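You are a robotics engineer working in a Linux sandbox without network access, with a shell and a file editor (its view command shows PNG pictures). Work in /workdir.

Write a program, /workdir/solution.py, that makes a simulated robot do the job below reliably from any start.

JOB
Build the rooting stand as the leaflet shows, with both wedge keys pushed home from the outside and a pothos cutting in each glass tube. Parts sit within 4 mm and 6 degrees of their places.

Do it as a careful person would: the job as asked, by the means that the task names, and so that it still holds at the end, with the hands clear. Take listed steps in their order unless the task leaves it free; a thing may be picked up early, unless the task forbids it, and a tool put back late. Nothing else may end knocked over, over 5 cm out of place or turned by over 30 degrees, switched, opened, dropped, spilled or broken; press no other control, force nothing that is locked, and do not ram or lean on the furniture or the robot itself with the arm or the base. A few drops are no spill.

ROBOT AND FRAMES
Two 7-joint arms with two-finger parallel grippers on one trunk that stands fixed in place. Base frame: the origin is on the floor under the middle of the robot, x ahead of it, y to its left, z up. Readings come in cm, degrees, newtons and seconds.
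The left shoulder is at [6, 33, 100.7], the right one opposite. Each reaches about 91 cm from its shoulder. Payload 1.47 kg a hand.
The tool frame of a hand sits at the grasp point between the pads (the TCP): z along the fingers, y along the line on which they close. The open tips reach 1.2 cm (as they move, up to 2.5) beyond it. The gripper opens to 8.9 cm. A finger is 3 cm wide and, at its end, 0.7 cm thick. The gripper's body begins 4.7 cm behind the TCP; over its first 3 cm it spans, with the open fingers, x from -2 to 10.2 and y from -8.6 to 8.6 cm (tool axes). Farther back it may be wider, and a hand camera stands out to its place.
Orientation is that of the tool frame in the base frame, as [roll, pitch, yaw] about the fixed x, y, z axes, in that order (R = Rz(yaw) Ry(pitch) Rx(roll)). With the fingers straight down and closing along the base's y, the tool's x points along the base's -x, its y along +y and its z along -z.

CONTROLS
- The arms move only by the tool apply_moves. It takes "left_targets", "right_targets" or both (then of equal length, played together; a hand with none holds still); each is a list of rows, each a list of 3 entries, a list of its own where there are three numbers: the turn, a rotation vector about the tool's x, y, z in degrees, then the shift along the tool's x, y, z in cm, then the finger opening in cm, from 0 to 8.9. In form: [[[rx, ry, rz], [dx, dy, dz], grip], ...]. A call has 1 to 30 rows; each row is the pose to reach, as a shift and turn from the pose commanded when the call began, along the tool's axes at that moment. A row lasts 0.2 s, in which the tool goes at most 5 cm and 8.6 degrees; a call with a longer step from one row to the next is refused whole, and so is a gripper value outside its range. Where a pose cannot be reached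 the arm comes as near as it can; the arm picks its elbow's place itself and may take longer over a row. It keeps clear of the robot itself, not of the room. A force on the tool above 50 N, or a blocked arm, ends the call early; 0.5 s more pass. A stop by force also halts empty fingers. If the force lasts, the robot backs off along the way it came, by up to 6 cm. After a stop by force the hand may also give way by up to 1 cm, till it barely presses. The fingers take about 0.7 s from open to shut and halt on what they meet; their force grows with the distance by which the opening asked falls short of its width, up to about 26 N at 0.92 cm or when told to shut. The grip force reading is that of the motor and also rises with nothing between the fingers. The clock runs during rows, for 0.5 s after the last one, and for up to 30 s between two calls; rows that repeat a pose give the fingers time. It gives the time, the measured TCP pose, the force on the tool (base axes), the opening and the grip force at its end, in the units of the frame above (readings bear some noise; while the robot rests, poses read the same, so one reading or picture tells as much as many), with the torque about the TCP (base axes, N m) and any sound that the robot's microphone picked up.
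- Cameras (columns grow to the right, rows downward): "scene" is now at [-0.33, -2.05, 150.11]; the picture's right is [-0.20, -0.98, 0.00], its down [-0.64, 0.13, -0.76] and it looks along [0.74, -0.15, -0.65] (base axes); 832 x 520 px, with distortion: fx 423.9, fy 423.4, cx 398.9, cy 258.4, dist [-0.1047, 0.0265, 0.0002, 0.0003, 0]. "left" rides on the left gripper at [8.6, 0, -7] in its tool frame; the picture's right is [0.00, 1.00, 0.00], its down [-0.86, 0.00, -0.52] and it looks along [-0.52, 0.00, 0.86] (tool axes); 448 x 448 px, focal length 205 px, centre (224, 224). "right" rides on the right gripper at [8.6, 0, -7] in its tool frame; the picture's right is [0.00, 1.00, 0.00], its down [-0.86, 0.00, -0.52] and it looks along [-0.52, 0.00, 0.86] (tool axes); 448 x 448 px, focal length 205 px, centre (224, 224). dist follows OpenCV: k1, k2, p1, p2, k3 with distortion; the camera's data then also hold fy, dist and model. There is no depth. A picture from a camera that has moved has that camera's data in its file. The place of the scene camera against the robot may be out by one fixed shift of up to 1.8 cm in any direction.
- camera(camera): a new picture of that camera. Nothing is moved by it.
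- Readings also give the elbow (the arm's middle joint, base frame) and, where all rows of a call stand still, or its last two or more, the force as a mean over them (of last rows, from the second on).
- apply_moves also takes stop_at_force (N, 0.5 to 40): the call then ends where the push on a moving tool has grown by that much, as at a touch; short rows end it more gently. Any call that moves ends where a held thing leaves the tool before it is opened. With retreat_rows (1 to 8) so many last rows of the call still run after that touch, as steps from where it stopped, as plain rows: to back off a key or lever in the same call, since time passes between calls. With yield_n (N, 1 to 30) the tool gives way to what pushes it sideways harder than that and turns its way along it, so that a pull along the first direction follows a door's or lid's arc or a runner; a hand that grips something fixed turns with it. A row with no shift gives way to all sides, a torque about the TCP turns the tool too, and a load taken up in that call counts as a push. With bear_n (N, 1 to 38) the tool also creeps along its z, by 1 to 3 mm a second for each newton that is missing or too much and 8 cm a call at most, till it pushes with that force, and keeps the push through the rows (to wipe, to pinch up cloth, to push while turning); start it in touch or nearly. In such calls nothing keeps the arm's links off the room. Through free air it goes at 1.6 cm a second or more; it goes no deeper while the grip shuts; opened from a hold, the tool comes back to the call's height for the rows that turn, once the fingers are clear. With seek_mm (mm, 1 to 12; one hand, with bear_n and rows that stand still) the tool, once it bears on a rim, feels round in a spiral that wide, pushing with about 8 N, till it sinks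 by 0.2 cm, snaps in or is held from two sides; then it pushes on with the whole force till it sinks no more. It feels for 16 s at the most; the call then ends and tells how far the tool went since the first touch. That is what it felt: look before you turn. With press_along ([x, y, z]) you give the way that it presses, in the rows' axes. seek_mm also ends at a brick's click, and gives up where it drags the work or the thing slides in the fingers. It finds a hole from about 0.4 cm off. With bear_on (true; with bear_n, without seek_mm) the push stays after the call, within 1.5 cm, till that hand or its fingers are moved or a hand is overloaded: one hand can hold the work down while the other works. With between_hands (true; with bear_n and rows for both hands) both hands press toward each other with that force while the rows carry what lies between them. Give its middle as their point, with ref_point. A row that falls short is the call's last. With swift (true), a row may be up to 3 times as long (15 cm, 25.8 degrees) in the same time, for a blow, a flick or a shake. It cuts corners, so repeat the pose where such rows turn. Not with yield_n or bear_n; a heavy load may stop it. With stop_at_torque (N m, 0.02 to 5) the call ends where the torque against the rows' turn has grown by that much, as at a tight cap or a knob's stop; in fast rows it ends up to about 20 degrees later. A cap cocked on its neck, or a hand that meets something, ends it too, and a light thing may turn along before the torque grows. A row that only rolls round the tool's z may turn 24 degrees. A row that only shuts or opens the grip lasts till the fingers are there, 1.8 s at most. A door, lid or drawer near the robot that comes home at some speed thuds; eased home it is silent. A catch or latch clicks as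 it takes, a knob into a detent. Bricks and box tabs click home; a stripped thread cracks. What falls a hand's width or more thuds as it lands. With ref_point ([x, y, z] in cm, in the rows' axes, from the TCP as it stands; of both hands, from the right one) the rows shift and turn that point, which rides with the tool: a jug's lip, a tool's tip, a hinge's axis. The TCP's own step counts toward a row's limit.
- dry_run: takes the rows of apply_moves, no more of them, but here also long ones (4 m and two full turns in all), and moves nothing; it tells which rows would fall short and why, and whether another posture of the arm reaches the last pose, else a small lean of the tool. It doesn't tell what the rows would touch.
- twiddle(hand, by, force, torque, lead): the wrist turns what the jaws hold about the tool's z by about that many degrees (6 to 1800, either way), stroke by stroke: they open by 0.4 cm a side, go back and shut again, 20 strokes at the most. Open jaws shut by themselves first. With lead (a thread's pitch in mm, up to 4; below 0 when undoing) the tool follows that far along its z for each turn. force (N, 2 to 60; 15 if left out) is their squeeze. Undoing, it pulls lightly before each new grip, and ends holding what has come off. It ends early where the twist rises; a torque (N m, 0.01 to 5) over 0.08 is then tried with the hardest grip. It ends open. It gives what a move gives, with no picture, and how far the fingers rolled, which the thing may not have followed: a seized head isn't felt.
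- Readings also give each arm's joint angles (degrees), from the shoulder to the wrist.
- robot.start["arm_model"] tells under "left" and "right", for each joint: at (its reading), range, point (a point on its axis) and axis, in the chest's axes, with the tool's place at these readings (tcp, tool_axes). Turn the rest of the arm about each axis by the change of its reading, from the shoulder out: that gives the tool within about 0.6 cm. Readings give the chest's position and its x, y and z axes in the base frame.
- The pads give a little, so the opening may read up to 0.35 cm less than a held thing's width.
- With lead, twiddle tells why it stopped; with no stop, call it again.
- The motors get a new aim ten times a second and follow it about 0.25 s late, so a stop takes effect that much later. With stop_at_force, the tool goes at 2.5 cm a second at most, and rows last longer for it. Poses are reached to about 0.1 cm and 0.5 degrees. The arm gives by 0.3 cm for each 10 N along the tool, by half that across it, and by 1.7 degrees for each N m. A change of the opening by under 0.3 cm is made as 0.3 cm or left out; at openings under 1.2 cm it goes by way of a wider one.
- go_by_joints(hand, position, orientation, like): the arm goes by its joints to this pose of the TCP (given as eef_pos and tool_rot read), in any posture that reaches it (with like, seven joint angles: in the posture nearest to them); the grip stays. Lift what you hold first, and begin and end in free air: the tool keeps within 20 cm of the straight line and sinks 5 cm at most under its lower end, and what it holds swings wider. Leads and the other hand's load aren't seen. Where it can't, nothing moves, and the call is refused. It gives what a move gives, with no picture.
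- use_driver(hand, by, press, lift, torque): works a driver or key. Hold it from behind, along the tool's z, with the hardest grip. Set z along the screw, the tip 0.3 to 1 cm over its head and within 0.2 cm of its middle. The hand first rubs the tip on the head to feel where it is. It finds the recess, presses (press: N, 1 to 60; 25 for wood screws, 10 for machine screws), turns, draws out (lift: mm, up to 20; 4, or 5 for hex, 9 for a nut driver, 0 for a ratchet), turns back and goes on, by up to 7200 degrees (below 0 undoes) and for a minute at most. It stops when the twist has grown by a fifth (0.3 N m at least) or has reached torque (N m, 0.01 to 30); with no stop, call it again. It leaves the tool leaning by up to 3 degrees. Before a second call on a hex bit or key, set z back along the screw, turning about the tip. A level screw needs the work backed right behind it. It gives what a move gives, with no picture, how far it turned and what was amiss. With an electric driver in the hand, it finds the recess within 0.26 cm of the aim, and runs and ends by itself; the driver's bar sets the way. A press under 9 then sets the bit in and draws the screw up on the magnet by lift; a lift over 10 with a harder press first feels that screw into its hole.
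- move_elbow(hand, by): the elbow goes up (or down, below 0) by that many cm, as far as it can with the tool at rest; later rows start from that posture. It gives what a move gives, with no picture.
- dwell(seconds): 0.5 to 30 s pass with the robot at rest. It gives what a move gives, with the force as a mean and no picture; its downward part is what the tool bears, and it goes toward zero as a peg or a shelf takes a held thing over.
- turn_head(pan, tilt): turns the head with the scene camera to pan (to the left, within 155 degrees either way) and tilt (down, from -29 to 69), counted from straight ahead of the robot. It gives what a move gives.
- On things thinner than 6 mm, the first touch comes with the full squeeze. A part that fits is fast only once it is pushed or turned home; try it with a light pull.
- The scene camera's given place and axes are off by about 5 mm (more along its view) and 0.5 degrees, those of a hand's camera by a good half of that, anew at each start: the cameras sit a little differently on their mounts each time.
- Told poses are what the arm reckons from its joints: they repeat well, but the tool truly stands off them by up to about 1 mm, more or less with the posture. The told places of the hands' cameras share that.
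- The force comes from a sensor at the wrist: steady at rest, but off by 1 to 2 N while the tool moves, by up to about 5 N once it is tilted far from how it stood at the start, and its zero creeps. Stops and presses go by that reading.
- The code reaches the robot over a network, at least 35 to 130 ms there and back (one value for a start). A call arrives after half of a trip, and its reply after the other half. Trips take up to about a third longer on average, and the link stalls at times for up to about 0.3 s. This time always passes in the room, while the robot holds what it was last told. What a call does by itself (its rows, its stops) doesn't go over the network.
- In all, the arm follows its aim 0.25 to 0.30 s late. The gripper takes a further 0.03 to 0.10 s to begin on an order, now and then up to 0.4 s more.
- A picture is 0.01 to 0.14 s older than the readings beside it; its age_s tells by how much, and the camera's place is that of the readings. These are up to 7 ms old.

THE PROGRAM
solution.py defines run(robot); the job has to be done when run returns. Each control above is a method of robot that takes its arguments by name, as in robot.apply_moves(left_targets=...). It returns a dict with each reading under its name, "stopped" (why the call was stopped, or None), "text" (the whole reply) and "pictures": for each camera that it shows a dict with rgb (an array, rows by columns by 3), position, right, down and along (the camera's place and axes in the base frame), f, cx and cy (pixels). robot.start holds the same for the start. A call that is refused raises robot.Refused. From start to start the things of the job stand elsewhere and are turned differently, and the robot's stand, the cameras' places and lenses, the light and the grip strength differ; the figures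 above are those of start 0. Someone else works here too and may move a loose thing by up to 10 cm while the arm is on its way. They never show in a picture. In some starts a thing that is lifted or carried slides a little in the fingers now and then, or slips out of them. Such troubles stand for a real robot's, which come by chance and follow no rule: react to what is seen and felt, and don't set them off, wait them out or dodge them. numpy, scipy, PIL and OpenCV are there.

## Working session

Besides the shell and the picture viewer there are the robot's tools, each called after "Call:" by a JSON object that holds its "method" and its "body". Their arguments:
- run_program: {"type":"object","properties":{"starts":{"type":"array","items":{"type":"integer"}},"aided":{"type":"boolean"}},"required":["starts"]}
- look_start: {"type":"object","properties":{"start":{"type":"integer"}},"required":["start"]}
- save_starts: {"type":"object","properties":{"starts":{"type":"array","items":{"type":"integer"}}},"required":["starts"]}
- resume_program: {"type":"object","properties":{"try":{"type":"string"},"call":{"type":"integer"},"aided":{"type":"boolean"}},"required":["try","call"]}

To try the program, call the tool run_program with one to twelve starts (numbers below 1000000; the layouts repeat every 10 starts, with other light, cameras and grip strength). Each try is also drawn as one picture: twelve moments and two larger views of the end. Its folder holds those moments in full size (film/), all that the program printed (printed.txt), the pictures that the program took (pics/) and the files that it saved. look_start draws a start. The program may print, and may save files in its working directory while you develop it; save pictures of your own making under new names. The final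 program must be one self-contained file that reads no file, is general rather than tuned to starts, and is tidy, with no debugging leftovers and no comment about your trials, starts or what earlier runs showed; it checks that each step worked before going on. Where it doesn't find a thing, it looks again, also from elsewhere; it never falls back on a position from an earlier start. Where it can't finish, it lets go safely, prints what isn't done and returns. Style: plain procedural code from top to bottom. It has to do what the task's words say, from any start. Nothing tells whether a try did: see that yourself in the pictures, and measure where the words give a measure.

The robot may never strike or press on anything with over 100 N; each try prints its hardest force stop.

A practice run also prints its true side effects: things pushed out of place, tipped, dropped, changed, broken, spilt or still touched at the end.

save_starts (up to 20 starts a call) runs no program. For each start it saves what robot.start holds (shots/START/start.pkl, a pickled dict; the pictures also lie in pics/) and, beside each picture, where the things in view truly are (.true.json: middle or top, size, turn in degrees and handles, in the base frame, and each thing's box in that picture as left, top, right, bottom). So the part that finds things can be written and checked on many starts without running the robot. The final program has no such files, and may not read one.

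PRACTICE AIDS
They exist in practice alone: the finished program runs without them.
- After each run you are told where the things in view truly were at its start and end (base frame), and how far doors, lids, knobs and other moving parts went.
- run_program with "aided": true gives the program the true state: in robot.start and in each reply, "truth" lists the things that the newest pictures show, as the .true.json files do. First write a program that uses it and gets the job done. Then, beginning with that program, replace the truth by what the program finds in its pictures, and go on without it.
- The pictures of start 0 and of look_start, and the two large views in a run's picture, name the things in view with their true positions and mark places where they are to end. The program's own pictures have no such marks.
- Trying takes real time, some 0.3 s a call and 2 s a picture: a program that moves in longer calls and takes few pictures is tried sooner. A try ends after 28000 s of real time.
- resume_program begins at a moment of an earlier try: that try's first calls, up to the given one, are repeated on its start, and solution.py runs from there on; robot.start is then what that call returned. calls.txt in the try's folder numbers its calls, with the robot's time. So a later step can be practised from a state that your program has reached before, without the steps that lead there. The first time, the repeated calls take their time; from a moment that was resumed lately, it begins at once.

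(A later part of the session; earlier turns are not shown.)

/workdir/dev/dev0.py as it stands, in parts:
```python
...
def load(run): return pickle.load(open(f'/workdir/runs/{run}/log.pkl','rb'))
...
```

Call:
{"method": "run_program", "body": {"starts": [100,101,102,103,104,105,106,107,108,109], "aided": true}}

```text
start 100: the program ran to its end; ended at 733 s after 469 calls; force stops 0; side effects: none; picture: runs/021_start100/film.png
truly, at the start (base frame, cm): stand base middle [70.0, 6.4, 75.2], turned -91.0 degrees; stepped upright middle [71.5, 32.1, 81.7], turned -85.0 degrees; wedge key middle [60.5, 22.4, 75.2], turned -118.0 degrees; stepped upright middle [72.0, 26.5, 81.7], turned -85.0 degrees; wedge key middle [56.8, 34.0, 75.2], turned 88.0 degrees; wide rail middle [56.8, 4.7, 74.7], turned -92.0 degrees; long rail middle [79.6, 1.4, 74.7], turned -92.0 degrees; glass tube middle [53.9, -14.6, 81.3], turned -95.0 degrees; pothos cutting middle [61.7, -31.2, 82.4], turned -22.0 degrees; glass tube middle [59.3, -15.1, 81.3], turned -95.0 degrees; pothos cutting middle [67.1, -31.3, 82.4], turned 18.0 degrees; glass tube middle [64.7, -15.6, 81.3], turned -95.0 degrees; pothos cutting middle [72.5, -31.5, 82.4], turned -7.0 degrees; glass tube middle [70.1, -16.1, 81.3], turned -95.0 degrees; pothos cutting middle [77.9, -31.7, 82.4], turned 8.0 degrees; tube holder middle [62.0, -15.3, 75.5], turned -95.0 degrees
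truly, at the end (base frame, cm): stand base middle [70.0, 6.4, 75.2], turned -91.0 degrees; stepped upright middle [70.1, 17.6, 82.3], turned -91.0 degrees; wedge key middle [69.8, -5.1, 88.1], turned -91.0 degrees; stepped upright middle [69.8, -4.8, 82.3], turned -91.0 degrees; wedge key middle [70.1, 17.8, 88.1], turned 89.0 degrees; wide rail middle [70.0, 6.3, 80.5], turned -91.0 degrees; long rail middle [70.0, 6.3, 86.2], turned -91.0 degrees; glass tube middle [70.0, 13.6, 81.5], turned -89.0 degrees; pothos cutting middle [70.0, 13.5, 89.3], turned -21.0 degrees; glass tube middle [70.0, 8.7, 81.5], turned -91.0 degrees; pothos cutting middle [66.9, -31.5, 82.4], turned 13.0 degrees; glass tube middle [70.0, 3.9, 81.5], turned -91.0 degrees; pothos cutting middle [72.3, -31.6, 82.4], turned -7.0 degrees; glass tube middle [69.8, -0.8, 81.5], turned -92.0 degrees; pothos cutting middle [77.7, -31.8, 82.4], turned 8.0 degrees; cutting holder middle [69.7, -31.5, 77.7], turned -92.0 degrees
Try 1: the cutting 2 could not be carried to its place
Try 2: the cutting 2 could not be carried to its place
Try 3: the cutting 2 could not be carried to its place
Try 4: the cutting 2 could not be carried to its place
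Try 5: the cutting 2 could not be carried to its place
Try 6: the cutting 2 could not be carried to its place
Stopped: the cutting 2 is not in its place. Not done: cutting 2, cutting 3, cutting 4.

start 101: the program ran to its end; ended at 623 s after 391 calls; force stops 0; side effects: none; picture: runs/021_start101/film.png
truly, at the start (base frame, cm): stand base middle [69.9, 2.5, 75.2], turned -93.0 degrees; stepped upright middle [72.9, 36.0, 81.7], turned -86.0 degrees; wedge key middle [65.8, 21.3, 75.2], turned -114.0 degrees; stepped upright middle [73.3, 30.4, 81.7], turned -86.0 degrees; wedge key middle [63.0, 28.8, 75.2], turned 106.0 degrees; wide rail middle [55.1, 8.9, 74.7], turned -86.0 degrees; long rail middle [79.2, 6.4, 74.7], turned -90.0 degrees; glass tube middle [62.2, -18.9, 81.3], turned -85.0 degrees; pothos cutting middle [59.4, -27.4, 82.4], turned -24.0 degrees; glass tube middle [67.6, -18.5, 81.3], turned -85.0 degrees; pothos cutting middle [64.8, -27.8, 82.4], turned 16.0 degrees; glass tube middle [73.0, -18.0, 81.3], turned -85.0 degrees; pothos cutting middle [70.2, -28.1, 82.4], turned -9.0 degrees; glass tube middle [78.4, -17.6, 81.3], turned -85.0 degrees; pothos cutting middle [75.6, -28.5, 82.4], turned 6.0 degrees; brown box right front ear middle [54.9, -61.3, 74.1], turned to -0.0 degrees (shut 90.0, open 0.0)
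truly, at the end (base frame, cm): stand base middle [69.9, 2.5, 75.2], turned -93.0 degrees; stepped upright middle [70.4, 13.7, 82.3], turned -93.0 degrees; wedge key middle [69.3, -8.9, 88.1], turned -93.0 degrees; stepped upright middle [69.4, -8.7, 82.3], turned -93.0 degrees; wedge key middle [70.4, 13.9, 88.1], turned 87.0 degrees; wide rail middle [69.9, 2.5, 80.5], turned -92.0 degrees; long rail middle [69.9, 2.5, 86.2], turned -93.0 degrees; glass tube middle [70.2, 9.7, 81.5], turned -92.0 degrees; pothos cutting middle [70.2, 9.7, 89.3], turned -23.0 degrees; glass tube middle [70.0, 4.8, 81.5], turned -93.0 degrees; pothos cutting middle [70.0, 4.9, 89.3], turned 17.0 degrees; glass tube middle [69.8, 0.1, 81.5], turned -93.0 degrees; pothos cutting middle [69.8, 0.2, 89.3], turned -8.0 degrees; glass tube middle [69.6, -4.7, 81.5], turned -93.0 degrees; pothos cutting middle [69.5, -4.7, 89.3], turned 8.0 degrees; cutting holder middle [67.5, -28.0, 77.7], turned -94.0 degrees
truly, parts that move: brown box right front ear turns from 90 (shut) to 0 (open) degrees: -0 at the start, -0 to -0 on the way, -0 at the end
The rooting stand is built.

start 102: the program ran to its end; ended at 680 s after 408 calls; force stops 0; side effects: none; picture: runs/021_start102/film.png
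truly, at the start (base frame, cm): stand base middle [70.3, 4.9, 75.2], turned -99.0 degrees; stepped upright middle [71.3, 33.9, 81.7], turned -91.0 degrees; wedge key middle [56.8, 27.0, 75.2], turned -78.0 degrees; stepped upright middle [71.2, 28.3, 81.7], turned -91.0 degrees; wedge key middle [64.6, 35.8, 75.2], turned 91.0 degrees; wide rail middle [55.0, 8.4, 74.7], turned -90.0 degrees; long rail middle [81.0, 4.0, 74.7], turned -90.0 degrees; glass tube middle [55.8, -18.5, 81.3], turned -77.0 degrees; pothos cutting middle [58.7, -26.3, 82.4], turned -27.0 degrees; glass tube middle [61.1, -17.3, 81.3], turned -77.0 degrees; pothos cutting middle [64.0, -27.0, 82.4], turned 13.0 degrees; glass tube middle [66.3, -16.0, 81.3], turned -77.0 degrees; pothos cutting middle [69.4, -27.7, 82.4], turned -12.0 degrees; glass tube middle [71.6, -14.7, 81.3], turned -77.0 degrees; pothos cutting middle [74.7, -28.4, 82.4], turned 3.0 degrees; tube holder middle [63.7, -16.6, 75.5], turned -77.0 degrees
truly, at the end (base frame, cm): stand base middle [70.3, 4.9, 75.2], turned -99.0 degrees; stepped upright middle [72.0, 16.0, 82.3], turned -99.0 degrees; wedge key middle [68.5, -6.4, 88.1], turned -99.0 degrees; stepped upright middle [68.6, -6.2, 82.3], turned -99.0 degrees; wedge key middle [72.0, 16.2, 88.1], turned 81.0 degrees; wide rail middle [70.3, 4.9, 80.5], turned -99.0 degrees; long rail middle [70.3, 4.9, 86.2], turned -99.0 degrees; glass tube middle [71.4, 12.0, 81.5], turned -99.0 degrees; pothos cutting middle [71.4, 12.1, 89.3], turned -26.0 degrees; glass tube middle [70.6, 7.3, 81.5], turned -99.0 degrees; pothos cutting middle [70.6, 7.4, 89.3], turned 11.0 degrees; glass tube middle [69.9, 2.5, 81.5], turned -98.0 degrees; pothos cutting middle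 [69.9, 2.6, 89.3], turned -14.0 degrees; glass tube middle [69.2, -2.2, 81.5], turned -98.0 degrees; pothos cutting middle [69.2, -2.3, 89.3], turned 1.0 degrees; cutting holder middle [66.7, -27.3, 77.7], turned -97.0 degrees
Try 1: the upright 1 slid in the fingers and was put back
Try 1: the upright 2 slid in the fingers and was put back
The rooting stand is built.

start 103: the program ran to its end; ended at 664 s after 422 calls; force stops 0; side effects: none; picture: runs/021_start103/film.png
truly, at the start (base frame, cm): stand base middle [69.8, 4.5, 75.2], turned -93.0 degrees; stepped upright middle [70.3, 34.7, 81.7], turned -70.0 degrees; wedge key middle [59.3, 23.7, 75.2], turned -83.0 degrees; stepped upright middle [72.2, 29.4, 81.7], turned -70.0 degrees; wedge key middle [62.2, 36.2, 75.2], turned 118.0 degrees; wide rail middle [55.2, 6.1, 74.7], turned -100.0 degrees; long rail middle [81.3, 5.7, 74.7], turned -88.0 degrees; glass tube middle [52.6, -16.8, 81.3], turned -89.0 degrees; pothos cutting middle [60.2, -30.1, 82.4], turned -24.0 degrees; glass tube middle [58.0, -16.7, 81.3], turned -89.0 degrees; pothos cutting middle [65.6, -30.4, 82.4], turned 16.0 degrees; glass tube middle [63.4, -16.6, 81.3], turned -89.0 degrees; pothos cutting middle [71.0, -30.8, 82.4], turned -9.0 degrees; glass tube middle [68.8, -16.5, 81.3], turned -89.0 degrees; pothos cutting middle [76.4, -31.2, 82.4], turned 6.0 degrees; brown box right front ear middle [54.9, -61.3, 74.1], turned to -0.0 degrees (shut 90.0, open 0.0)
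truly, at the end (base frame, cm): stand base middle [69.8, 4.5, 75.2], turned -93.0 degrees; stepped upright middle [70.5, 15.7, 82.3], turned -93.0 degrees; wedge key middle [69.2, -6.9, 88.1], turned -93.0 degrees; stepped upright middle [69.2, -6.7, 82.4], turned -93.0 degrees; wedge key middle [70.5, 15.9, 88.1], turned 87.0 degrees; wide rail middle [69.8, 4.5, 80.6], turned -93.0 degrees; long rail middle [69.8, 4.5, 86.3], turned -93.0 degrees; glass tube middle [70.3, 11.7, 81.5], turned -93.0 degrees; pothos cutting middle [70.2, 11.8, 89.3], turned -25.0 degrees; glass tube middle [69.9, 6.9, 81.5], turned -93.0 degrees; pothos cutting middle [70.0, 6.9, 89.3], turned 16.0 degrees; glass tube middle [69.7, 2.1, 81.5], turned -93.0 degrees; pothos cutting middle [69.7, 2.1, 89.3], turned -9.0 degrees; glass tube middle [69.4, -2.7, 81.5], turned -93.0 degrees; pothos cutting middle [69.4, -2.7, 89.3], turned 7.0 degrees; cutting holder middle [68.3, -30.6, 77.7], turned -94.0 degrees
truly, parts that move: brown box right front ear turns from 90 (shut) to 0 (open) degrees: -0 at the start, -0 to -0 on the way, -0 at the end
The rooting stand is built.

start 104: the program ran to its end; ended at 617 s after 388 calls; force stops 0; side effects: none; picture: runs/021_start104/film.png
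truly, at the start (base frame, cm): stand base middle [70.2, 3.8, 75.2], turned -99.0 degrees; stepped upright middle [72.1, 34.4, 81.7], turned -95.0 degrees; wedge key middle [57.1, 27.6, 75.2], turned -118.0 degrees; stepped upright middle [71.5, 28.8, 81.7], turned -95.0 degrees; wedge key middle [53.0, 25.8, 75.2], turned 95.0 degrees; wide rail middle [58.1, 6.6, 74.7], turned -86.0 degrees; long rail middle [81.9, -2.3, 74.7], turned -90.0 degrees; glass tube middle [56.8, -19.3, 81.3], turned -84.0 degrees; pothos cutting middle [53.4, -29.5, 82.4], turned -19.0 degrees; glass tube middle [62.2, -18.7, 81.3], turned -84.0 degrees; pothos cutting middle [58.8, -29.5, 82.4], turned 21.0 degrees; glass tube middle [67.6, -18.2, 81.3], turned -84.0 degrees; pothos cutting middle [64.2, -29.4, 82.4], turned -4.0 degrees; glass tube middle [72.9, -17.6, 81.3], turned -84.0 degrees; pothos cutting middle [69.6, -29.3, 82.4], turned 11.0 degrees; brown box right front ear middle [54.9, -61.3, 74.1], turned to -0.0 degrees (shut 90.0, open 0.0)
truly, at the end (base frame, cm): stand base middle [70.2, 3.8, 75.2], turned -99.0 degrees; stepped upright middle [71.9, 14.9, 82.3], turned -98.0 degrees; wedge key middle [68.4, -7.5, 88.1], turned -99.0 degrees; stepped upright middle [68.5, -7.3, 82.3], turned -99.0 degrees; wedge key middle [72.0, 15.1, 88.1], turned 81.0 degrees; wide rail middle [70.2, 3.8, 80.5], turned -99.0 degrees; long rail middle [70.2, 3.8, 86.2], turned -99.0 degrees; glass tube middle [71.3, 10.9, 81.5], turned -99.0 degrees; pothos cutting middle [71.3, 11.0, 89.3], turned -30.0 degrees; glass tube middle [70.6, 6.1, 81.5], turned -99.0 degrees; pothos cutting middle [70.6, 6.2, 89.3], turned 11.0 degrees; glass tube middle [69.8, 1.5, 81.5],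 turned -99.0 degrees; pothos cutting middle [69.9, 1.5, 89.3], turned -15.0 degrees; glass tube middle [69.1, -3.3, 81.5], turned -99.0 degrees; pothos cutting middle [69.0, -3.3, 89.3], turned 1.0 degrees; cutting holder middle [61.5, -29.4, 77.7], turned -89.0 degrees
truly, parts that move: brown box right front ear turns from 90 (shut) to 0 (open) degrees: -0 at the start, -0 to -0 on the way, -0 at the end
The rooting stand is built.

start 105: the program ran to its end; ended at 638 s after 391 calls; force stops 0; side effects: none; picture: runs/021_start105/film.png
truly, at the start (base frame, cm): stand base middle [70.2, 5.9, 75.2], turned -89.0 degrees; stepped upright middle [69.1, 32.1, 81.7], turned -81.0 degrees; wedge key middle [56.2, 26.8, 75.2], turned -108.0 degrees; stepped upright middle [69.9, 26.6, 81.7], turned -81.0 degrees; wedge key middle [60.4, 23.6, 75.2], turned 87.0 degrees; wide rail middle [56.8, 5.7, 74.7], turned -93.0 degrees; long rail middle [81.2, 8.2, 74.7], turned -95.0 degrees; glass tube middle [56.1, -14.2, 81.3], turned -104.0 degrees; pothos cutting middle [64.1, -29.3, 82.4], turned -34.0 degrees; glass tube middle [61.3, -15.6, 81.3], turned -104.0 degrees; pothos cutting middle [69.3, -30.6, 82.4], turned 6.0 degrees; glass tube middle [66.5, -16.9, 81.3], turned -104.0 degrees; pothos cutting middle [74.6, -31.9, 82.4], turned -19.0 degrees; glass tube middle [71.8, -18.3, 81.3], turned -104.0 degrees; pothos cutting middle [79.8, -33.2, 82.4], turned -4.0 degrees; brown box right front ear middle [54.9, -61.3, 74.1], turned to -0.0 degrees (shut 90.0, open 0.0)
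truly, at the end (base frame, cm): stand base middle [70.2, 5.9, 75.2], turned -89.0 degrees; stepped upright middle [70.0, 17.1, 82.3], turned -89.0 degrees; wedge key middle [70.2, -5.6, 88.1], turned -89.0 degrees; stepped upright middle [70.3, -5.4, 82.3], turned -89.0 degrees; wedge key middle [70.1, 17.3, 88.1], turned 91.0 degrees; wide rail middle [70.2, 5.9, 80.5], turned -89.0 degrees; long rail middle [70.2, 5.9, 86.2], turned -89.0 degrees; glass tube middle [70.1, 13.1, 81.5], turned -89.0 degrees; pothos cutting middle [70.1, 13.1, 89.3], turned -20.0 degrees; glass tube middle [70.2, 8.3, 81.5], turned -89.0 degrees; pothos cutting middle [70.2, 8.3, 89.3], turned 21.0 degrees; glass tube middle [70.2, 3.4, 81.5], turned -90.0 degrees; pothos cutting middle [70.2, 3.5, 89.3], turned -5.0 degrees; glass tube middle [70.2, -1.3, 81.6], turned -89.0 degrees; pothos cutting middle [70.3, -1.3, 89.3], turned 11.0 degrees; cutting holder middle [72.0, -31.2, 77.7], turned -104.0 degrees
truly, parts that move: brown box right front ear turns from 90 (shut) to 0 (open) degrees: -0 at the start, -0 to -0 on the way, -0 at the end
The rooting stand is built.

start 106: the program ran to its end; ended at 841 s after 511 calls; force stops 0; side effects: none; picture: runs/021_start106/film.png
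truly, at the start (base frame, cm): stand base middle [71.2, 7.3, 75.2], turned -87.0 degrees; stepped upright middle [71.6, 32.0, 81.7], turned -86.0 degrees; wedge key middle [54.5, 24.6, 75.2], turned -95.0 degrees; stepped upright middle [71.9, 26.4, 81.7], turned -86.0 degrees; wedge key middle [63.0, 36.0, 75.2], turned 55.0 degrees; wide rail middle [57.6, 3.1, 74.7], turned -96.0 degrees; long rail middle [81.8, 4.3, 74.7], turned -91.0 degrees; glass tube middle [57.0, -16.0, 81.3], turned -93.0 degrees; pothos cutting middle [61.3, -31.4, 82.4], turned 2.0 degrees; glass tube middle [62.3, -16.3, 81.3], turned -93.0 degrees; pothos cutting middle [66.3, -29.4, 82.4], turned 42.0 degrees; glass tube middle [67.7, -16.6, 81.3], turned -93.0 degrees; pothos cutting middle [71.3, -27.3, 82.4], turned 17.0 degrees; glass tube middle [73.1, -16.9, 81.3], turned -93.0 degrees; pothos cutting middle [76.3, -25.3, 82.4], turned 32.0 degrees; cutting holder middle [68.8, -28.3, 77.7], turned -68.0 degrees
truly, at the end (base frame, cm): stand base middle [71.2, 7.3, 75.2], turned -87.0 degrees; stepped upright middle [70.7, 18.5, 82.3], turned -87.0 degrees; wedge key middle [71.8, -4.1, 88.1], turned -88.0 degrees; stepped upright middle [71.7, -3.9, 82.3], turned -88.0 degrees; wedge key middle [70.7, 18.7, 88.1], turned 93.0 degrees; wide rail middle [71.3, 7.3, 80.5], turned -87.0 degrees; long rail middle [71.3, 7.3, 86.2], turned -87.0 degrees; glass tube middle [70.9, 14.5, 81.5], turned -88.0 degrees; pothos cutting middle [70.9, 14.5, 89.3], turned -20.0 degrees; glass tube middle [71.2, 9.7, 81.5], turned -87.0 degrees; pothos cutting middle [71.2, 9.8, 89.3], turned 18.0 degrees; glass tube middle [71.4, 4.9, 81.5], turned -88.0 degrees; pothos cutting middle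 [71.4, 4.9, 89.3], turned -3.0 degrees; glass tube middle [71.6, 0.1, 81.5], turned -88.0 degrees; pothos cutting middle [71.6, 0.1, 89.3], turned 13.0 degrees; cutting holder middle [68.8, -28.4, 77.7], turned -68.0 degrees
Try 1: the cutting 2 could not be carried to its place
Try 2: the cutting 2 could not be carried to its place
Try 3: the cutting 2 could not be carried to its place
Try 4: the cutting 2 could not be carried to its place
The rooting stand is built.

start 107: the program ran to its end; ended at 624 s after 388 calls; force stops 0; side effects: none; picture: runs/021_start107/film.png
truly, at the start (base frame, cm): stand base middle [70.6, 7.7, 75.2], turned -92.0 degrees; wedge key middle [62.4, 20.9, 75.2], turned -92.0 degrees; stepped upright middle [72.1, 27.7, 81.7], turned -84.0 degrees; wedge key middle [59.0, 31.7, 75.2], turned 68.0 degrees; wide rail middle [58.8, 3.6, 74.7], turned -87.0 degrees; long rail middle [81.0, 4.0, 74.7], turned -90.0 degrees; glass tube middle [58.7, -17.5, 81.3], turned -93.0 degrees; pothos cutting middle [58.8, -29.4, 82.4], turned -18.0 degrees; glass tube middle [64.1, -17.8, 81.3], turned -93.0 degrees; pothos cutting middle [64.2, -29.1, 82.4], turned 22.0 degrees; glass tube middle [69.5, -18.1, 81.3], turned -93.0 degrees; pothos cutting middle [69.6, -28.9, 82.4], turned -3.0 degrees; glass tube middle [74.9, -18.4, 81.3], turned -93.0 degrees; pothos cutting middle [75.0, -28.7, 82.4], turned 12.0 degrees; brown box right side middle [54.9, -70.8, 74.1], turned to 0.0 degrees (shut 90.0, open 0.0); brown box right front ear middle [54.9, -61.3, 74.1], turned to -0.0 degrees (shut 90.0, open 0.0)
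truly, at the end (base frame, cm): stand base middle [70.6, 7.7, 75.2], turned -92.0 degrees; stepped upright middle [71.1, 18.9, 82.3], turned -92.0 degrees; wedge key middle [70.2, -3.7, 88.1], turned -92.0 degrees; stepped upright middle [70.2, -3.5, 82.3], turned -92.0 degrees; wedge key middle [71.1, 19.1, 88.1], turned 88.0 degrees; wide rail middle [70.7, 7.7, 80.5], turned -92.0 degrees; long rail middle [70.7, 7.8, 86.2], turned -92.0 degrees; glass tube middle [70.9, 15.0, 81.5], turned -92.0 degrees; pothos cutting middle [70.9, 15.0, 89.3], turned -23.0 degrees; glass tube middle [70.8, 10.1, 81.5], turned -92.0 degrees; pothos cutting middle [70.7, 10.2, 89.3], turned 17.0 degrees; glass tube middle [70.6, 5.4, 81.5], turned -93.0 degrees; pothos cutting middle [70.5, 5.4, 89.3], turned -8.0 degrees; glass tube middle [70.4, 0.6, 81.5], turned -92.0 degrees; pothos cutting middle [70.3, 0.5, 89.3], turned 7.0 degrees; cutting holder middle [66.9, -29.0, 77.7], turned -88.0 degrees
truly, parts that move: brown box right side turns from 90 (shut) to 0 (open) degrees: 0 at the start, 0 to 0 on the way, 0 at the end; brown box right front ear turns from 90 (shut) to 0 (open) degrees: -0 at the start, -0 to -0 on the way, -0 at the end
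The rooting stand is built.

start 108: the program ran to its end; ended at 631 s after 386 calls; force stops 0; side effects: none; picture: runs/021_start108/film.png
truly, at the start (base frame, cm): stand base middle [69.2, 2.0, 75.2], turned -88.0 degrees; stepped upright middle [73.3, 35.0, 81.7], turned -88.0 degrees; wedge key middle [68.5, 22.1, 75.2], turned -73.0 degrees; stepped upright middle [73.5, 29.4, 81.7], turned -88.0 degrees; wedge key middle [61.1, 19.7, 75.2], turned 87.0 degrees; wide rail middle [58.2, 1.6, 74.7], turned -85.0 degrees; long rail middle [80.7, 3.3, 74.7], turned -89.0 degrees; glass tube middle [55.8, -18.9, 81.3], turned -91.0 degrees; pothos cutting middle [64.7, -28.1, 82.4], turned -23.0 degrees; glass tube middle [61.2, -19.0, 81.3], turned -91.0 degrees; pothos cutting middle [70.1, -28.4, 82.4], turned 17.0 degrees; glass tube middle [66.6, -19.0, 81.3], turned -91.0 degrees; pothos cutting middle [75.5, -28.6, 82.4], turned -8.0 degrees; glass tube middle [72.0, -19.1, 81.3], turned -91.0 degrees; pothos cutting middle [80.8, -28.9, 82.4], turned 7.0 degrees; tube holder middle [63.9, -19.0, 75.5], turned -91.0 degrees
truly, at the end (base frame, cm): stand base middle [69.2, 2.0, 75.2], turned -88.0 degrees; stepped upright middle [68.7, 13.1, 82.3], turned -87.0 degrees; wedge key middle [69.6, -9.5, 88.1], turned -88.0 degrees; stepped upright middle [69.6, -9.3, 82.3], turned -88.0 degrees; wedge key middle [68.7, 13.3, 88.1], turned 93.0 degrees; wide rail middle [69.1, 1.9, 80.5], turned -88.0 degrees; long rail middle [69.1, 1.9, 86.2], turned -88.0 degrees; glass tube middle [68.8, 9.1, 81.5], turned -87.0 degrees; pothos cutting middle [68.8, 9.2, 89.3], turned -19.0 degrees; glass tube middle [69.0, 4.3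, 81.5], turned -87.0 degrees; pothos cutting middle [69.0, 4.4, 89.3], turned 21.0 degrees; glass tube middle [69.3, -0.5, 81.5], turned -87.0 degrees; pothos cutting middle [69.2, -0.4, 89.3], turned -3.0 degrees; glass tube middle [69.5, -5.3, 81.5], turned -88.0 degrees; pothos cutting middle [69.4, -5.3, 89.3], turned 13.0 degrees; tube holder middle [63.9, -19.0, 75.5], turned -91.0 degrees
The rooting stand is built.

start 109: the program ran to its end; ended at 635 s after 389 calls; force stops 0; side effects: none; picture: runs/021_start109/film.png
truly, at the start (base frame, cm): stand base middle [71.8, 8.3, 75.2], turned -89.0 degrees; stepped upright middle [78.7, 33.4, 81.7], turned -120.0 degrees; wedge key middle [56.2, 26.1, 75.2], turned -123.0 degrees; stepped upright middle [75.8, 28.6, 81.7], turned -120.0 degrees; wedge key middle [51.9, 19.0, 75.2], turned 78.0 degrees; wide rail middle [60.0, 4.2, 74.7], turned -83.0 degrees; long rail middle [81.7, -1.8, 74.7], turned -90.0 degrees; glass tube middle [57.4, -14.1, 81.3], turned -89.0 degrees; pothos cutting middle [58.5, -28.6, 82.4], turned -11.0 degrees; glass tube middle [62.8, -14.0, 81.3], turned -89.0 degrees; pothos cutting middle [63.8, -27.7, 82.4], turned 29.0 degrees; glass tube middle [68.2, -13.9, 81.3], turned -89.0 degrees; pothos cutting middle [69.1, -26.9, 82.4], turned 4.0 degrees; glass tube middle [73.6, -13.8, 81.3], turned -89.0 degrees; pothos cutting middle [74.5, -26.0, 82.4], turned 19.0 degrees; brown box right front ear middle [54.9, -61.3, 74.1], turned to -0.0 degrees (shut 90.0, open 0.0)
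truly, at the end (base frame, cm): stand base middle [71.8, 8.3, 75.2], turned -89.0 degrees; stepped upright middle [71.7, 19.5, 82.3], turned -89.0 degrees; wedge key middle [72.1, -3.2, 88.1], turned -89.0 degrees; stepped upright middle [72.1, -2.9, 82.3], turned -89.0 degrees; wedge key middle [71.7, 19.7, 88.1], turned 91.0 degrees; wide rail middle [71.9, 8.2, 80.6], turned -89.0 degrees; long rail middle [71.9, 8.3, 86.2], turned -89.0 degrees; glass tube middle [71.7, 15.4, 81.5], turned -89.0 degrees; pothos cutting middle [71.7, 15.5, 89.3], turned -22.0 degrees; glass tube middle [71.8, 10.7, 81.5], turned -89.0 degrees; pothos cutting middle [71.8, 10.8, 89.3], turned 21.0 degrees; glass tube middle [71.9, 5.8, 81.5], turned -89.0 degrees; pothos cutting middle [71.9, 5.8, 89.3], turned -7.0 degrees; glass tube middle [71.9, 1.1, 81.5], turned -88.0 degrees; pothos cutting middle [72.0, 1.1, 89.3], turned 11.0 degrees; cutting holder middle [66.5, -27.3, 77.7], turned -81.0 degrees
truly, parts that move: brown box right front ear turns from 90 (shut) to 0 (open) degrees: -0 at the start, -0 to -0 on the way, -0 at the end
The rooting stand is built.
```

```bash
cd /workdir && n=$(grep -n "option cutting 2" runs/021_start100/dbg.txt | head -1 | cut -d: -f1); sed -n "$((n-3)),$((n+32))p" runs/021_start100/dbg.txt | cut -c1-260
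```

```text
#323  504.7 pic right 083
   there? base 0.72 0.74 28 1 [0.   0.07 0.16] -0.05
   sits cutting 1 [0.66 0.37 0.38 0.26] [-0.06 0.01 -0.02]
   option cutting 2 right az -2 tilt 60 worth 0.04 cost 0.05
#324  506.4 move r [63.26 13.62 105.03] e [0.00 -0.07 0.03] [0.1 -0.0 -0.0] F [-0.2 0.6 -0.2] [-0.04 -0.05 -0.11] w 3.97  elb 112  
#325  509.9 travel r [59.68 -31.12 105.03] e [-0.01 -0.01 0.07] [-0.0 0.0 -0.2] F [0.0 0.1 0.1] [-0.02 0.03 -0.07] w 3.97 [-3 -10 14 146 35 -18 -25] elb 130  
#326  511.9 move r [59.68 -31.12 87.53] e [-0.02 -0.01 -0.04] [0.0 0.0 -0.2] F [-0.3 0.6 -0.3] [-0.03 -0.06 -0.11] w 3.97  elb 125  
#327  511.9 pic right 084
   there? cutting 2 0.79 0.77 30 1 [ 0.02 -0.    0.01] 0.04
#328  515.4 move r [65.76 -31.34 84.05] e [0.05 -0.04 0.00] [-0.0 0.0 -0.2] F [-0.5 0.5 0.0] [-0.04 -0.05 -0.11] w 3.97  elb 121  
#329  515.4 pic right 085
   there? cutting 2 0.79 0.67 19 1 [ 0.   -0.    0.02] 0.05
#330  516.5 grip r 2.5 -> 3.19 22.1 [-0.5 0.5 0.2] 
#331  518.5 move r [65.80 -31.30 90.62] e [-0.05 -0.04 0.01] [0.0 -0.0 0.0] F [-0.1 0.7 0.1] [-0.04 0.01 -0.13] w 3.19  elb 125  
#332  518.5 pic right 086
   held cutting 2 [0.75 0.57 0.55 0.20 0.15 0.23 -0.03 0.09] 20 [0.06 -0.01 -0.15] [-0.00 -0.01 -0.00]
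   across right [0.00 -0.01 0.00]
#334  526.1 move r [68.74 8.77 98.03] e [-1.78 -0.12 -0.04] [0.1 0.1 0.1] F [-0.1 0.6 0.1] [-0.04 0.00 -0.13] w 3.19 [45 68 25 29 99 -60 -104] elb 107 fell short 
#335  526.9 move r [66.96 8.65 118.03] e [-0.17 -0.16 -19.05] [-0.1 -0.1 0.1] F [0.1 0.4 -0.4] [-0.02 -0.05 -0.08] w 3.19 [42 66 33 32 92 -62 -103] elb 108 fell short 
#337  528.0 move r [68.74 8.77 118.03] e [-1.94 -0.36 -18.40] [0.1 -0.0 0.2] F [0.3 0.1 -0.3] [0.00 -0.03 -0.06] w 3.19 [43 67 34 30 92 -62 -104] elb 108 fell short 
#337  528.0 travel r [68.74 8.77 118.03] e [-1.94 -0.36 -18.40] [0.1 -0.0 0.2] F [0.3 0.1 -0.3] [0.00 -0.03 -0.06] w 3.19 [43 67 34 30 92 -62 -104] elb 108 fell short 
#338  528.7 move r [68.74 8.77 98.03] e [-1.88 -0.39 1.39] [0.1 0.1 0.2] F [-0.2 0.7 0.2] [-0.05 0.02 -0.13] w 3.19 [42 67 34 30 92 -62 -104] elb 108 fell short 
TROUBLE the cutting 2 could not be carried to its place
#339  529.7 move r [68.74 8.77 98.03] e [-1.78 -0.44 1.39] [0.1 -0.0 0.3] F [-0.1 0.5 0.0] [-0.03 0.00 -0.10] w 3.19 [42 67 34 30 92 -62 -104] elb 108 fell short 
#340  530.5 move r [66.96 8.33 118.03] e [0.02 -0.16 -18.28] [-0.0 0.0 -0.1] F [-0.6 0.4 0.0] [-0.03 -0.04 -0.10] w 3.19 [42 67 34 30 92 -62 -105] elb 108 fell short 
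#342  531.4 move r [68.74 8.77 118.03] e [-1.78 -0.60 -17.99] [0.2 -0.0 0.3] F [-0.5 0.5 -0.2] [-0.03 -0.07 -0.10] w 3.19 [42 67 34 29 93 -62 -106] elb 108 fell short 
#342  531.4 travel r [68.74 8.77 118.03] e [-1.78 -0.60 -17.99] [0.2 -0.0 0.3] F [-0.5 0.5 -0.2] [-0.03 -0.07 -0.10] w 3.19 [42 67 34 29 93 -62 -106] elb 108 fell short 
#343  532.2 move r [68.74 8.77 98.03] e [-1.67 -0.70 1.79] [0.1 -0.0 0.2] F [-0.2 0.3 0.2] [-0.02 0.01 -0.07] w 3.19 [42 67 34 29 93 -62 -106] elb 108 fell short 
TROUBLE the cutting 2 could not be carried to its place
#344  538.0 move r [65.75 -31.35 90.80] e [-0.13 0.04 0.05] [-0.0 -0.0 0.0] F [-0.3 0.8 0.2] [-0.05 0.01 -0.13] w 3.19  elb 125  
#345  538.0 pic right 087
   held cutting 2 [0.71 0.57 0.51 0.16 0.10 0.19 0.18 0.01] 20 [0.01 -0.00 -0.02] [-0.00 -0.01 -0.00]
#347  548.3 move r [65.75 -31.34 84.12] e [-0.07 -0.07 0.06] [-0.1 -0.0 -0.0] F [-0.4 0.6 0.3] [-0.04 0.00 -0.11] w 3.19  elb 120  
#348  549.3 grip r 4.0 -> 3.97 0.1 [-0.5 0.6 0.3] 
#349  550.8 move r [59.69 -31.14 87.62] e [-0.11 -0.04 0.00] [-0.0 -0.1 0.0] F [0.1 1.1 -0.4] [-0.06 -0.06 -0.18] w 3.97  elb 125  
#350  552.8 move r [59.69 -31.14 105.03] e [-0.16 -0.01 0.03] [-0.1 -0.1 -0.2] F [0.1 0.8 -0.8] [-0.05 -0.10 -0.16] w 3.97  elb 130  
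```

```bash
cd /workdir && n=$(grep -n "option cutting 2" runs/021_start106/dbg.txt | head -1 | cut -d: -f1); sed -n "$((n-1)),$((n+75))p" runs/021_start106/dbg.txt | cut -c1-230
```

```text
   sits cutting 1 [0.79 0.44 0.40 0.38] [-0.01 0.04 -0.05]
   option cutting 2 right az 22 tilt 60 worth 0.04 cost 0.05
#331  536.4 move r [63.96 14.26 104.87] e [-0.10 -0.01 -0.02] [0.0 0.0 0.0] F [0.6 0.3 -0.8] [-0.06 -0.04 -0.04] w 3.96  elb 111  
#332  540.3 travel r [59.42 -32.13 104.87] e [-0.10 0.00 0.07] [-0.0 -0.0 0.0] F [0.4 0.4 -1.0] [-0.03 -0.08 -0.04] w 3.96 [-18 1 -4 128 -90 -37 64] elb 129  
#333  542.3 move r [59.42 -32.13 87.52] e [-0.03 -0.08 -0.07] [-0.0 -0.0 0.0] F [0.4 0.1 -0.9] [0.00 -0.07 -0.02] w 3.96  elb 124  
#334  542.3 pic right 085
   there? cutting 2 0.87 0.83 30 1 [-0.04  0.01 -0.05] 0.01
#335  546.8 move r [65.00 -29.85 84.05] e [-0.03 -0.10 0.01] [-0.0 -0.0 0.0] F [0.4 0.4 -0.7] [-0.03 -0.06 -0.04] w 3.96  elb 121  
#336  546.8 pic right 086
   there? cutting 2 0.81 0.57 16 1 [-0.02  0.02 -0.03] 0.02
#337  549.3 grip r 2.5 -> 3.19 27.1 [0.4 0.4 -0.7] 
#338  551.3 move r [64.97 -29.84 90.65] e [-0.00 -0.01 0.00] [0.0 0.0 -0.0] F [0.0 0.3 -1.5] [0.00 -0.13 -0.05] w 3.19  elb 125  
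#339  551.3 pic right 087
   held cutting 2 [0.64 0.43 0.41 0.19 0.23 0.32 0.15 0.23] 22 [0.07 0.01 -0.13] [0.00 -0.01 0.00]
   across right [-0.00 0.01 -0.00]
#341  559.4 move r [69.64 9.64 97.87] e [-1.92 -0.06 -0.03] [0.0 -0.2 0.1] F [0.6 0.3 -0.8] [-0.06 -0.04 -0.06] w 3.19 [45 68 21 27 104 -56 -108] elb 107 fell short 
#342  560.2 move r [67.72 9.58 117.87] e [-0.14 -0.12 -18.99] [0.1 0.0 0.2] F [0.4 0.5 -0.7] [-0.08 -0.04 -0.08] w 3.19 [45 68 23 26 104 -57 -109] elb 107 fell short 
#344  561.3 move r [69.64 9.64 117.87] e [-2.06 -0.26 -18.65] [0.1 -0.3 0.4] F [0.6 0.2 -1.0] [-0.04 -0.07 -0.04] w 3.19 [44 67 24 28 102 -57 -108] elb 107 fell short 
#344  561.3 travel r [69.64 9.64 117.87] e [-2.06 -0.26 -18.65] [0.1 -0.3 0.4] F [0.6 0.2 -1.0] [-0.04 -0.07 -0.04] w 3.19 [44 67 24 28 102 -57 -108] elb 107 fell short 
#345  562.3 move r [69.64 9.64 97.87] e [-1.99 -0.25 1.26] [0.1 -0.3 0.4] F [0.5 0.3 -0.9] [-0.05 -0.06 -0.04] w 3.19 [43 66 29 30 97 -58 -107] elb 108 fell short 
TROUBLE the cutting 2 could not be carried to its place
#346  563.4 move r [69.64 9.64 97.87] e [-1.82 -0.39 1.21] [0.2 -0.3 0.4] F [0.6 0.4 -0.8] [-0.06 -0.05 -0.05] w 3.19 [43 67 29 30 98 -57 -107] elb 108 fell short 
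#347  564.2 move r [67.82 9.25 117.87] e [-0.01 -0.09 -18.38] [0.0 0.0 -0.1] F [0.7 0.2 -0.9] [-0.04 -0.04 -0.03] w 3.19 [43 66 29 30 98 -58 -107] elb 108 fell short 
#349  565.3 move r [69.64 9.64 117.87] e [-1.87 -0.52 -18.17] [0.2 -0.3 0.4] F [0.6 0.2 -0.9] [-0.04 -0.06 -0.03] w 3.19 [43 66 29 30 98 -58 -108] elb 108 fell short 
#349  565.3 travel r [69.64 9.64 117.87] e [-1.87 -0.52 -18.17] [0.2 -0.3 0.4] F [0.6 0.2 -0.9] [-0.04 -0.06 -0.03] w 3.19 [43 66 29 30 98 -58 -108] elb 108 fell short 
#350  567.0 move r [69.64 9.64 97.87] e [-1.84 -0.52 1.69] [0.1 -0.3 0.3] F [0.5 0.3 -0.9] [-0.04 -0.06 -0.06] w 3.19 [43 66 29 30 98 -58 -108] elb 108 fell short 
TROUBLE the cutting 2 could not be carried to its place
#351  573.7 move r [64.86 -29.88 90.79] e [0.07 0.04 -0.06] [0.0 0.2 0.2] F [0.2 0.3 -0.8] [-0.03 -0.06 -0.04] w 3.19  elb 122  
#352  573.7 pic right 088
   held cutting 2 [0.64 0.43 0.43 0.23 0.19 0.36 0.10 0.23] 22 [0.02 0.00 0.02] [-0.00 -0.00 0.00]
#354  584.1 move r [64.85 -29.90 84.07] e [0.07 0.01 0.03] [0.1 0.2 0.2] F [0.2 0.4 -0.8] [-0.02 -0.05 -0.04] w 3.19  elb 118  
#355  585.1 grip r 4.0 -> 3.96 0.1 [0.2 0.4 -0.7] 
#356  586.9 move r [59.23 -32.17 87.57] e [0.03 -0.04 -0.01] [0.0 0.2 0.1] F [0.3 0.5 -0.9] [-0.03 -0.07 -0.06] w 3.96  elb 122  
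#357  589.1 move r [59.23 -32.17 104.87] e [0.08 -0.06 0.03] [0.0 0.2 0.1] F [0.3 0.5 -0.9] [-0.02 -0.07 -0.04] w 3.96  elb 125  
#358  593.5 travel r [54.00 -29.00 104.87] e [-0.01 0.01 0.07] [-0.2 0.1 -0.0] F [-0.6 0.7 -0.8] [0.06 -0.05 -0.12] w 3.96 [-41 -1 18 125 72 81 -123] elb 130  
#359  594.6 move r [54.00 -29.00 101.01] e [-0.03 -0.02 0.03] [-0.1 0.1 0.1] F [-0.6 0.7 -0.9] [0.07 -0.06 -0.11] w 3.96  elb 129  
#360  595.4 move l [47.00 36.00 104.87] e [-0.04 0.02 -0.06] [0.0 0.0 -0.1] F [-0.6 0.2 0.5] [-0.03 -0.05 -0.04] w 5.96  elb 127  
#361  596.9 travel l [54.19 28.04 104.87] e [-0.00 -0.05 0.01] [0.0 0.1 -0.2] F [-0.9 0.8 0.6] [-0.11 -0.07 -0.08] w 5.96 [6 -20 0 135 -6 34 11] elb 130  
#362  598.1 grip l 8.9 -> 8.89 0.0 [-1.0 0.4 0.6] 
#363  599.5 move l [54.19 28.04 96.56] e [0.03 0.01 -0.00] [0.1 0.1 -0.1] F [-0.7 0.4 0.5] [-0.05 -0.06 -0.04] w 8.89  elb 130  
#364  599.5 pic left 089
#365  601.1 move l [54.19 28.04 104.87] e [-0.01 -0.00 -0.01] [0.0 0.1 -0.2] F [-0.9 0.4 1.0] [-0.06 -0.05 -0.05] w 8.89  elb 130  
#366  602.4 travel l [59.34 7.02 104.87] e [-0.06 -0.13 0.02] [0.2 0.1 0.2] F [-1.3 0.5 0.8] [-0.06 -0.12 -0.04] w 8.89 [24 2 4 113 -12 35 21] elb 129  
#367  603.7 move l [59.34 7.02 97.56] e [-0.04 -0.01 0.02] [0.1 -0.0 -0.1] F [-1.2 0.5 0.9] [-0.06 -0.09 -0.03] w 8.89  elb 129  
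#368  603.7 pic left 090
#369  605.0 move l [59.34 7.02 104.87] e [0.01 0.06 -0.00] [0.0 0.0 -0.2] F [-1.0 0.2 0.7] [-0.02 -0.08 -0.01] w 8.89  elb 129  
#370  606.8 travel l [64.86 23.85 104.87] e [0.01 0.04 0.02] [-0.1 -0.1 -0.1] F [-0.7 0.6 0.4] [-0.10 -0.07 -0.08] w 8.89 [20 8 -4 103 -29 53 66] elb 129  
#371  608.3 move l [64.86 23.85 95.56] e [-0.07 -0.03 -0.00] [-0.0 -0.1 -0.1] F [-0.7 0.6 0.9] [-0.12 -0.03 -0.08] w 8.89  elb 128  
#372  608.3 pic left 091
#373  610.1 move l [64.86 23.85 104.87] e [-0.01 0.00 -0.03] [-0.2 -0.0 -0.1] F [-0.6 0.9 0.2] [-0.13 -0.08 -0.11] w 8.89  elb 129  
#374  612.4 travel l [47.00 36.00 104.87] e [-0.07 0.06 -0.02] [-0.0 0.0 0.2] F [-1.0 0.9 0.5] [-0.11 -0.09 -0.08] w 8.89 [-2 -36 -3 147 1 37 -5] elb 127  
#375  613.3 move l [47.00 36.00 103.01] e [-0.05 -0.03 0.05] [-0.0 -0.1 -0.2] F [-0.6 0.2 0.8] [-0.04 -0.02 -0.03] w 8.89  elb 127  
#376  614.3 move r [54.00 -29.00 104.87] e [-0.03 -0.01 0.01] [-0.3 0.2 0.1] F [-0.6 0.4 -0.9] [0.08 -0.05 -0.10] w 3.96  elb 130  
#377  617.8 travel r [53.25 -29.96 104.87] e [0.01 0.02 0.06] [-0.0 -0.1 -0.2] F [0.5 0.3 -0.5] [-0.06 0.03 -0.05] w 3.96 [3 -22 1 137 -3 34 7] elb 129  
#378  619.0 grip r 8.9 -> 8.84 0.1 [0.6 0.3 -0.6] 
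#379  620.2 move r [53.25 -29.96 98.48] e [0.00 0.02 0.00] [-0.0 -0.1 -0.2] F [0.3 0.1 -0.6] [-0.04 -0.01 -0.03] w 8.84  elb 130  
#380  620.2 pic right 092
#381  622.4 move r [53.25 -29.96 104.87] e [-0.03 0.01 -0.00] [-0.0 -0.1 -0.2] F [0.5 0.2 -0.6] [-0.05 0.02 -0.05] w 8.84  elb 129  
#382  623.7 travel r [62.36 -20.93 104.87] e [0.07 -0.00 -0.02] [-0.1 0.3 0.0] F [0.4 0.2 -0.5] [-0.03 0.02 -0.01] w 8.84 [10 -2 2 118 3 34 -6] elb 130  
#383  624.9 move r [62.36 -20.93 98.48] e [0.03 -0.00 0.01] [0.1 0.1 -0.0] F [0.3 0.4 -0.2] [-0.07 0.04 -0.04] w 8.84  elb 129  
#384  624.9 pic right 093
#385  626.3 move r [62.36 -20.93 104.87] e [0.01 0.01 0.06] [0.1 0.1 -0.1] F [0.2 0.2 -0.5] [-0.03 -0.01 -0.03] w 8.84  elb 130  
#386  628.4 travel r [60.38 -5.39 104.87] e [0.05 0.02 -0.01] [-0.1 0.2 0.1] F [-0.2 0.1 -0.5] [0.00 -0.03 -0.04] w 8.84 [18 9 3 101 27 50 -58] elb 128  
#387  629.6 move r [60.38 -5.39 97.48] e [0.05 -0.02 0.01] [-0.1 0.1 0.1] F [-0.2 0.1 -0.1] [-0.02 -0.05 -0.04] w 8.84  elb 128  
#388  629.6 pic right 094
   option cutting 2 right az 22 tilt 60 worth 0.04 cost 0.05
#389  631.3 move r [60.38 -5.39 104.87] e [0.01 -0.07 0.01] [-0.1 -0.0 0.0] F [-0.2 0.3 -0.4] [-0.02 -0.04 -0.04] w 8.84  elb 128  
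#390  634.6 travel r [59.36 -32.11 104.87] e [-0.01 -0.03 -0.02] [0.3 -0.0 -0.2] F [-0.1 0.5 -1.3] [-0.02 -0.13 -0.08] w 8.84 [-16 1 -6 128 -89 -37 63] elb 129  
#391  635.8 grip r 4.0 -> 3.96 0.0 [0.1 0.5 -0.8] 
#392  638.0 move r [59.36 -32.11 87.57] e [-0.00 -0.02 -0.03] [0.2 -0.0 -0.3] F [0.1 0.5 -0.8] [-0.03 -0.08 -0.07] w 3.96  elb 125  
#393  638.0 pic right 095
   there? cutting 2 0.93 0.86 30 1 [ 0.04 -0.03 -0.04] -0.08
#394  641.8 move r [65.02 -29.86 84.05] e [0.04 0.02 -0.07] [0.2 -0.0 -0.2] F [0.0 0.5 -0.8] [-0.03 -0.08 -0.08] w 4.0  elb 121  
#395  641.8 pic right 096
   there? cutting 2 0.82 0.57 16 1 [-0.01  0.02 -0.04] -0.00
#396  643.5 grip r 2.5 -> 3.19 27.7 [0.1 0.4 -0.9] 
#397  645.6 move r [65.05 -29.86 90.58] e [0.01 -0.05 -0.03] [0.0 0.1 -0.0] F [0.3 0.4 -1.0] [-0.01 -0.07 -0.05] w 3.19  elb 125  
```

```bash
cd /workdir && cat > dev/post.py <<'EOF'
# postures of the right arm when it first looks at a held part, and at the stand
import pickle, glob, sys, numpy as np
for run in [f for p in sys.argv[1:] for f in sorted(glob.glob(f'/workdir/runs/{p}*'))]:
    L=pickle.load(open(run+'/log.pkl','rb')); out={}
    for l in L:
        for n,t in l['things'].items():
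            if t['hand']=='right' and n[0] in 'tc' and l['cam']=='right':
                out.setdefault(n,[]).append(l['read']['right_joint angles'])
    f=lambda q:'%d,%d,%d'%(q[4],q[5],q[3])
    print(run[-9:],' '.join('%s%s %s>%s'%(n[0],n[-1],f(q[0]),f(q[1]) if len(q)>1 else '-') for n,q in out.items()))
EOF
python3 dev/post.py 018 021; python3 - <<'EOF'
import pickle
s=pickle.load(open('/workdir/shots/0/start.pkl','rb'))
print(s['arm_model']['right'])
EOF
```

```text
8_start70 t1 -95,21,140>-62,49,65 t2 -97,19,131>-59,41,78 t3 -94,16,121>-58,35,87 t4 -89,13,111>-60,29,96 c1 12,-35,148>1,23,77 c2 9,-40,138>52,19,88 c3 1,-34,127>51,11,97 c4 11,-29,113>55,4,104
8_start72 t1 14,-24,153>6,43,60 t2 -26,-12,139>-19,41,72 t3 -122,0,112>-69,48,85 t4 1,-13,119>-37,26,98 c1 42,-38,148>29,36,68 c2 33,-42,140>46,27,85 c3 33,-38,129>110,-56,42 c4 37,-34,116>108,-47,70
8_start73 t1 -43,-20,153>-82,60,66 t2 -110,11,132>-63,44,80 t3 -107,9,122>-61,36,90 t4 -99,7,112>-62,31,98 c1 19,-36,150>14,24,79 c2 14,-41,140>53,20,90 c3 14,-35,129>62,16,98 c4 21,-31,116>66,9,105
8_start75 t1 -85,31,134>-57,45,67 t2 -86,27,126>-58,39,79 t3 -84,24,117>-58,32,89 t4 -80,21,108>-59,28,96 c1 50,-34,135>33,24,78 c2 43,-38,126>50,16,90 c3 45,-33,114>104,-45,63 c4 -122,11,93>-93,26,101
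8_start76 t1 -101,16,135>-61,47,62 t2 -101,14,125>-57,38,75 t3 -94,11,115>-56,32,85 t4 -83,8,105>-57,27,92 c1 -59,-40,138>43,27,72 c2 -49,-44,131>45,13,87 c3 -48,-37,120>32,3,97 c4 123,17,102>146,-25,67
8_start77 t1 -105,14,133>-62,53,56 t2 -102,12,122>-58,44,72 t3 -94,9,112>-58,38,83 t4 -81,6,102>-60,33,92 c1 5,-37,154>39,34,67 c2 4,-42,144>50,24,83 c3 4,-38,133>116,-50,40 c4 5,-32,121>54,9,101
8_start78 t1 -113,10,137>-69,43,81 t2 -111,10,127>-62,33,90 t3 -106,7,117>-61,26,98 t4 -93,4,107>-61,21,104 c1 23,-33,140>35,16,91 c2 19,-37,130>109,-40,67 c3 23,-32,118>69,4,103 c4 15,-24,105>43,-9,114
8_start79 t1 -106,14,133>-59,49,55 t2 -103,11,122>-57,41,70 t3 -96,9,112>-57,35,81 t4 -83,6,102>-58,30,89 c1 -18,-38,153>-16,26,68 c2 -18,-45,143>56,22,80 c3 -13,-38,133>55,14,90 c4 -12,-33,121>40,2,100
_start100 t1 -95,21,140>-66,51,64 t2 -97,19,130>-63,43,77 t3 -96,17,121>-63,37,87 t4 -89,13,110>-61,30,95 c1 12,-35,147>44,30,74 c2 10,-40,138>22,-42,137
_start101 t1 -124,4,123>-63,46,74 t2 -113,2,113>-62,39,85 t3 -92,-3,104>-64,34,94 t4 -35,-5,101>-56,24,102 c1 27,-37,150>45,26,83 c2 20,-41,141>106,-52,48 c3 21,-36,129>102,-43,73 c4 26,-32,117>93,-39,89
_start102 t1 14,-25,153>37,47,60 t2 -26,-12,139>9,40,73 t3 -123,0,111>-66,47,85 t4 -2,-13,119>-43,28,98 c1 41,-38,148>41,38,68 c2 33,-43,140>47,27,85 c3 33,-37,129>107,-58,42 c4 36,-33,116>101,-50,72
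_start103 t1 -42,-19,153>-11,34,72 t2 -111,11,132>-66,45,80 t3 -108,9,122>-64,37,90 t4 -98,7,112>-63,31,98 c1 19,-36,150>45,31,77 c2 14,-41,140>98,-60,31 c3 17,-36,129>101,-48,65 c4 21,-31,116>98,-40,82
_start104 t1 -27,-24,150>1,40,65 t2 -18,-20,140>9,33,80 t3 -111,3,113>-67,46,87 t4 -92,-7,102>-63,38,97 c1 12,-41,164>48,39,71 c2 13,-48,154>35,22,89 c3 11,-43,144>94,-60,53 c4 7,-37,133>102,-48,75
_start105 t1 -85,31,134>-60,46,67 t2 -87,27,126>-62,40,79 t3 -85,24,117>-61,34,88 t4 -81,21,108>-60,27,96 c1 51,-35,135>49,29,77 c2 43,-38,126>101,-56,29 c3 46,-34,114>100,-46,64 c4 -122,12,93>-94,26,101
_start106 t1 -101,17,135>-65,49,62 t2 -101,14,125>-63,41,75 t3 -95,11,115>-60,34,84 t4 -84,8,105>-59,27,92 c1 -57,-38,138>49,29,72 c2 -47,-41,132>-17,-29,138 c3 -48,-37,120>116,-41,53 c4 123,16,101>145,-26,67
_start107 t1 -104,14,132>-67,55,56 t2 -102,12,123>-64,47,72 t3 -95,9,112>-61,40,83 t4 -80,6,102>-61,33,92 c1 5,-37,154>43,35,67 c2 6,-43,144>38,19,84 c3 3,-37,133>107,-53,41 c4 4,-32,120>105,-42,69
_start108 t1 -112,11,137>-73,46,81 t2 -110,10,128>-65,35,91 t3 -104,8,118>-63,28,98 t4 -93,5,107>-62,22,104 c1 24,-33,140>39,17,91 c2 16,-36,131>108,-39,69 c3 24,-32,118>94,-38,85 c4 15,-24,105>76,-5,107
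_start109 t1 -105,14,133>-64,51,55 t2 -103,12,123>-62,44,70 t3 -96,9,112>-59,36,81 t4 -81,6,102>-58,30,89 c1 -18,-38,153>38,30,67 c2 -18,-44,143>48,19,82 c3 -10,-37,133>110,-51,35 c4 -12,-32,121>114,-36,65
{'at': [78.34, -36.22, -46.67, 126.23, -25.81, 81.36, -138.03], 'range': [[-175.0, 175.0], [-116.0, 118.0], [-175.0, 175.0], [-3.0, 181.0], [-175.0, 175.0], [-95.0, 178.0], [-175.0, 175.0]], 'point': [[6.0, -33.0, 0.0], [6.0, -33.0, 0.0], [2.5, -49.96, 23.64], [6.83, -47.88, 25.77], [35.05, -27.06, 27.54], [35.05, -27.06, 27.54], [40.71, -21.98, 17.84]], 'axis': [[0.0, 0.0, 1.0], [-0.9794, 0.2021, 0.0], [-0.1194, -0.5787, 0.8067], [-0.5535, 0.7134, 0.4298], [0.7355, 0.6608, -0.1497], [-0.6684, 0.7438, -0.0007], [0.0009, -0.0002, -1.0]], 'slides': [False, False, False, False, False, False, False], 'tcp': [40.72, -21.98, 2.86], 'tool_axes': [[-1.0, 0.0004, -0.0009], [0.0004, 1.0, -0.0002], [0.0009, -0.0002, -1.0]]}
```

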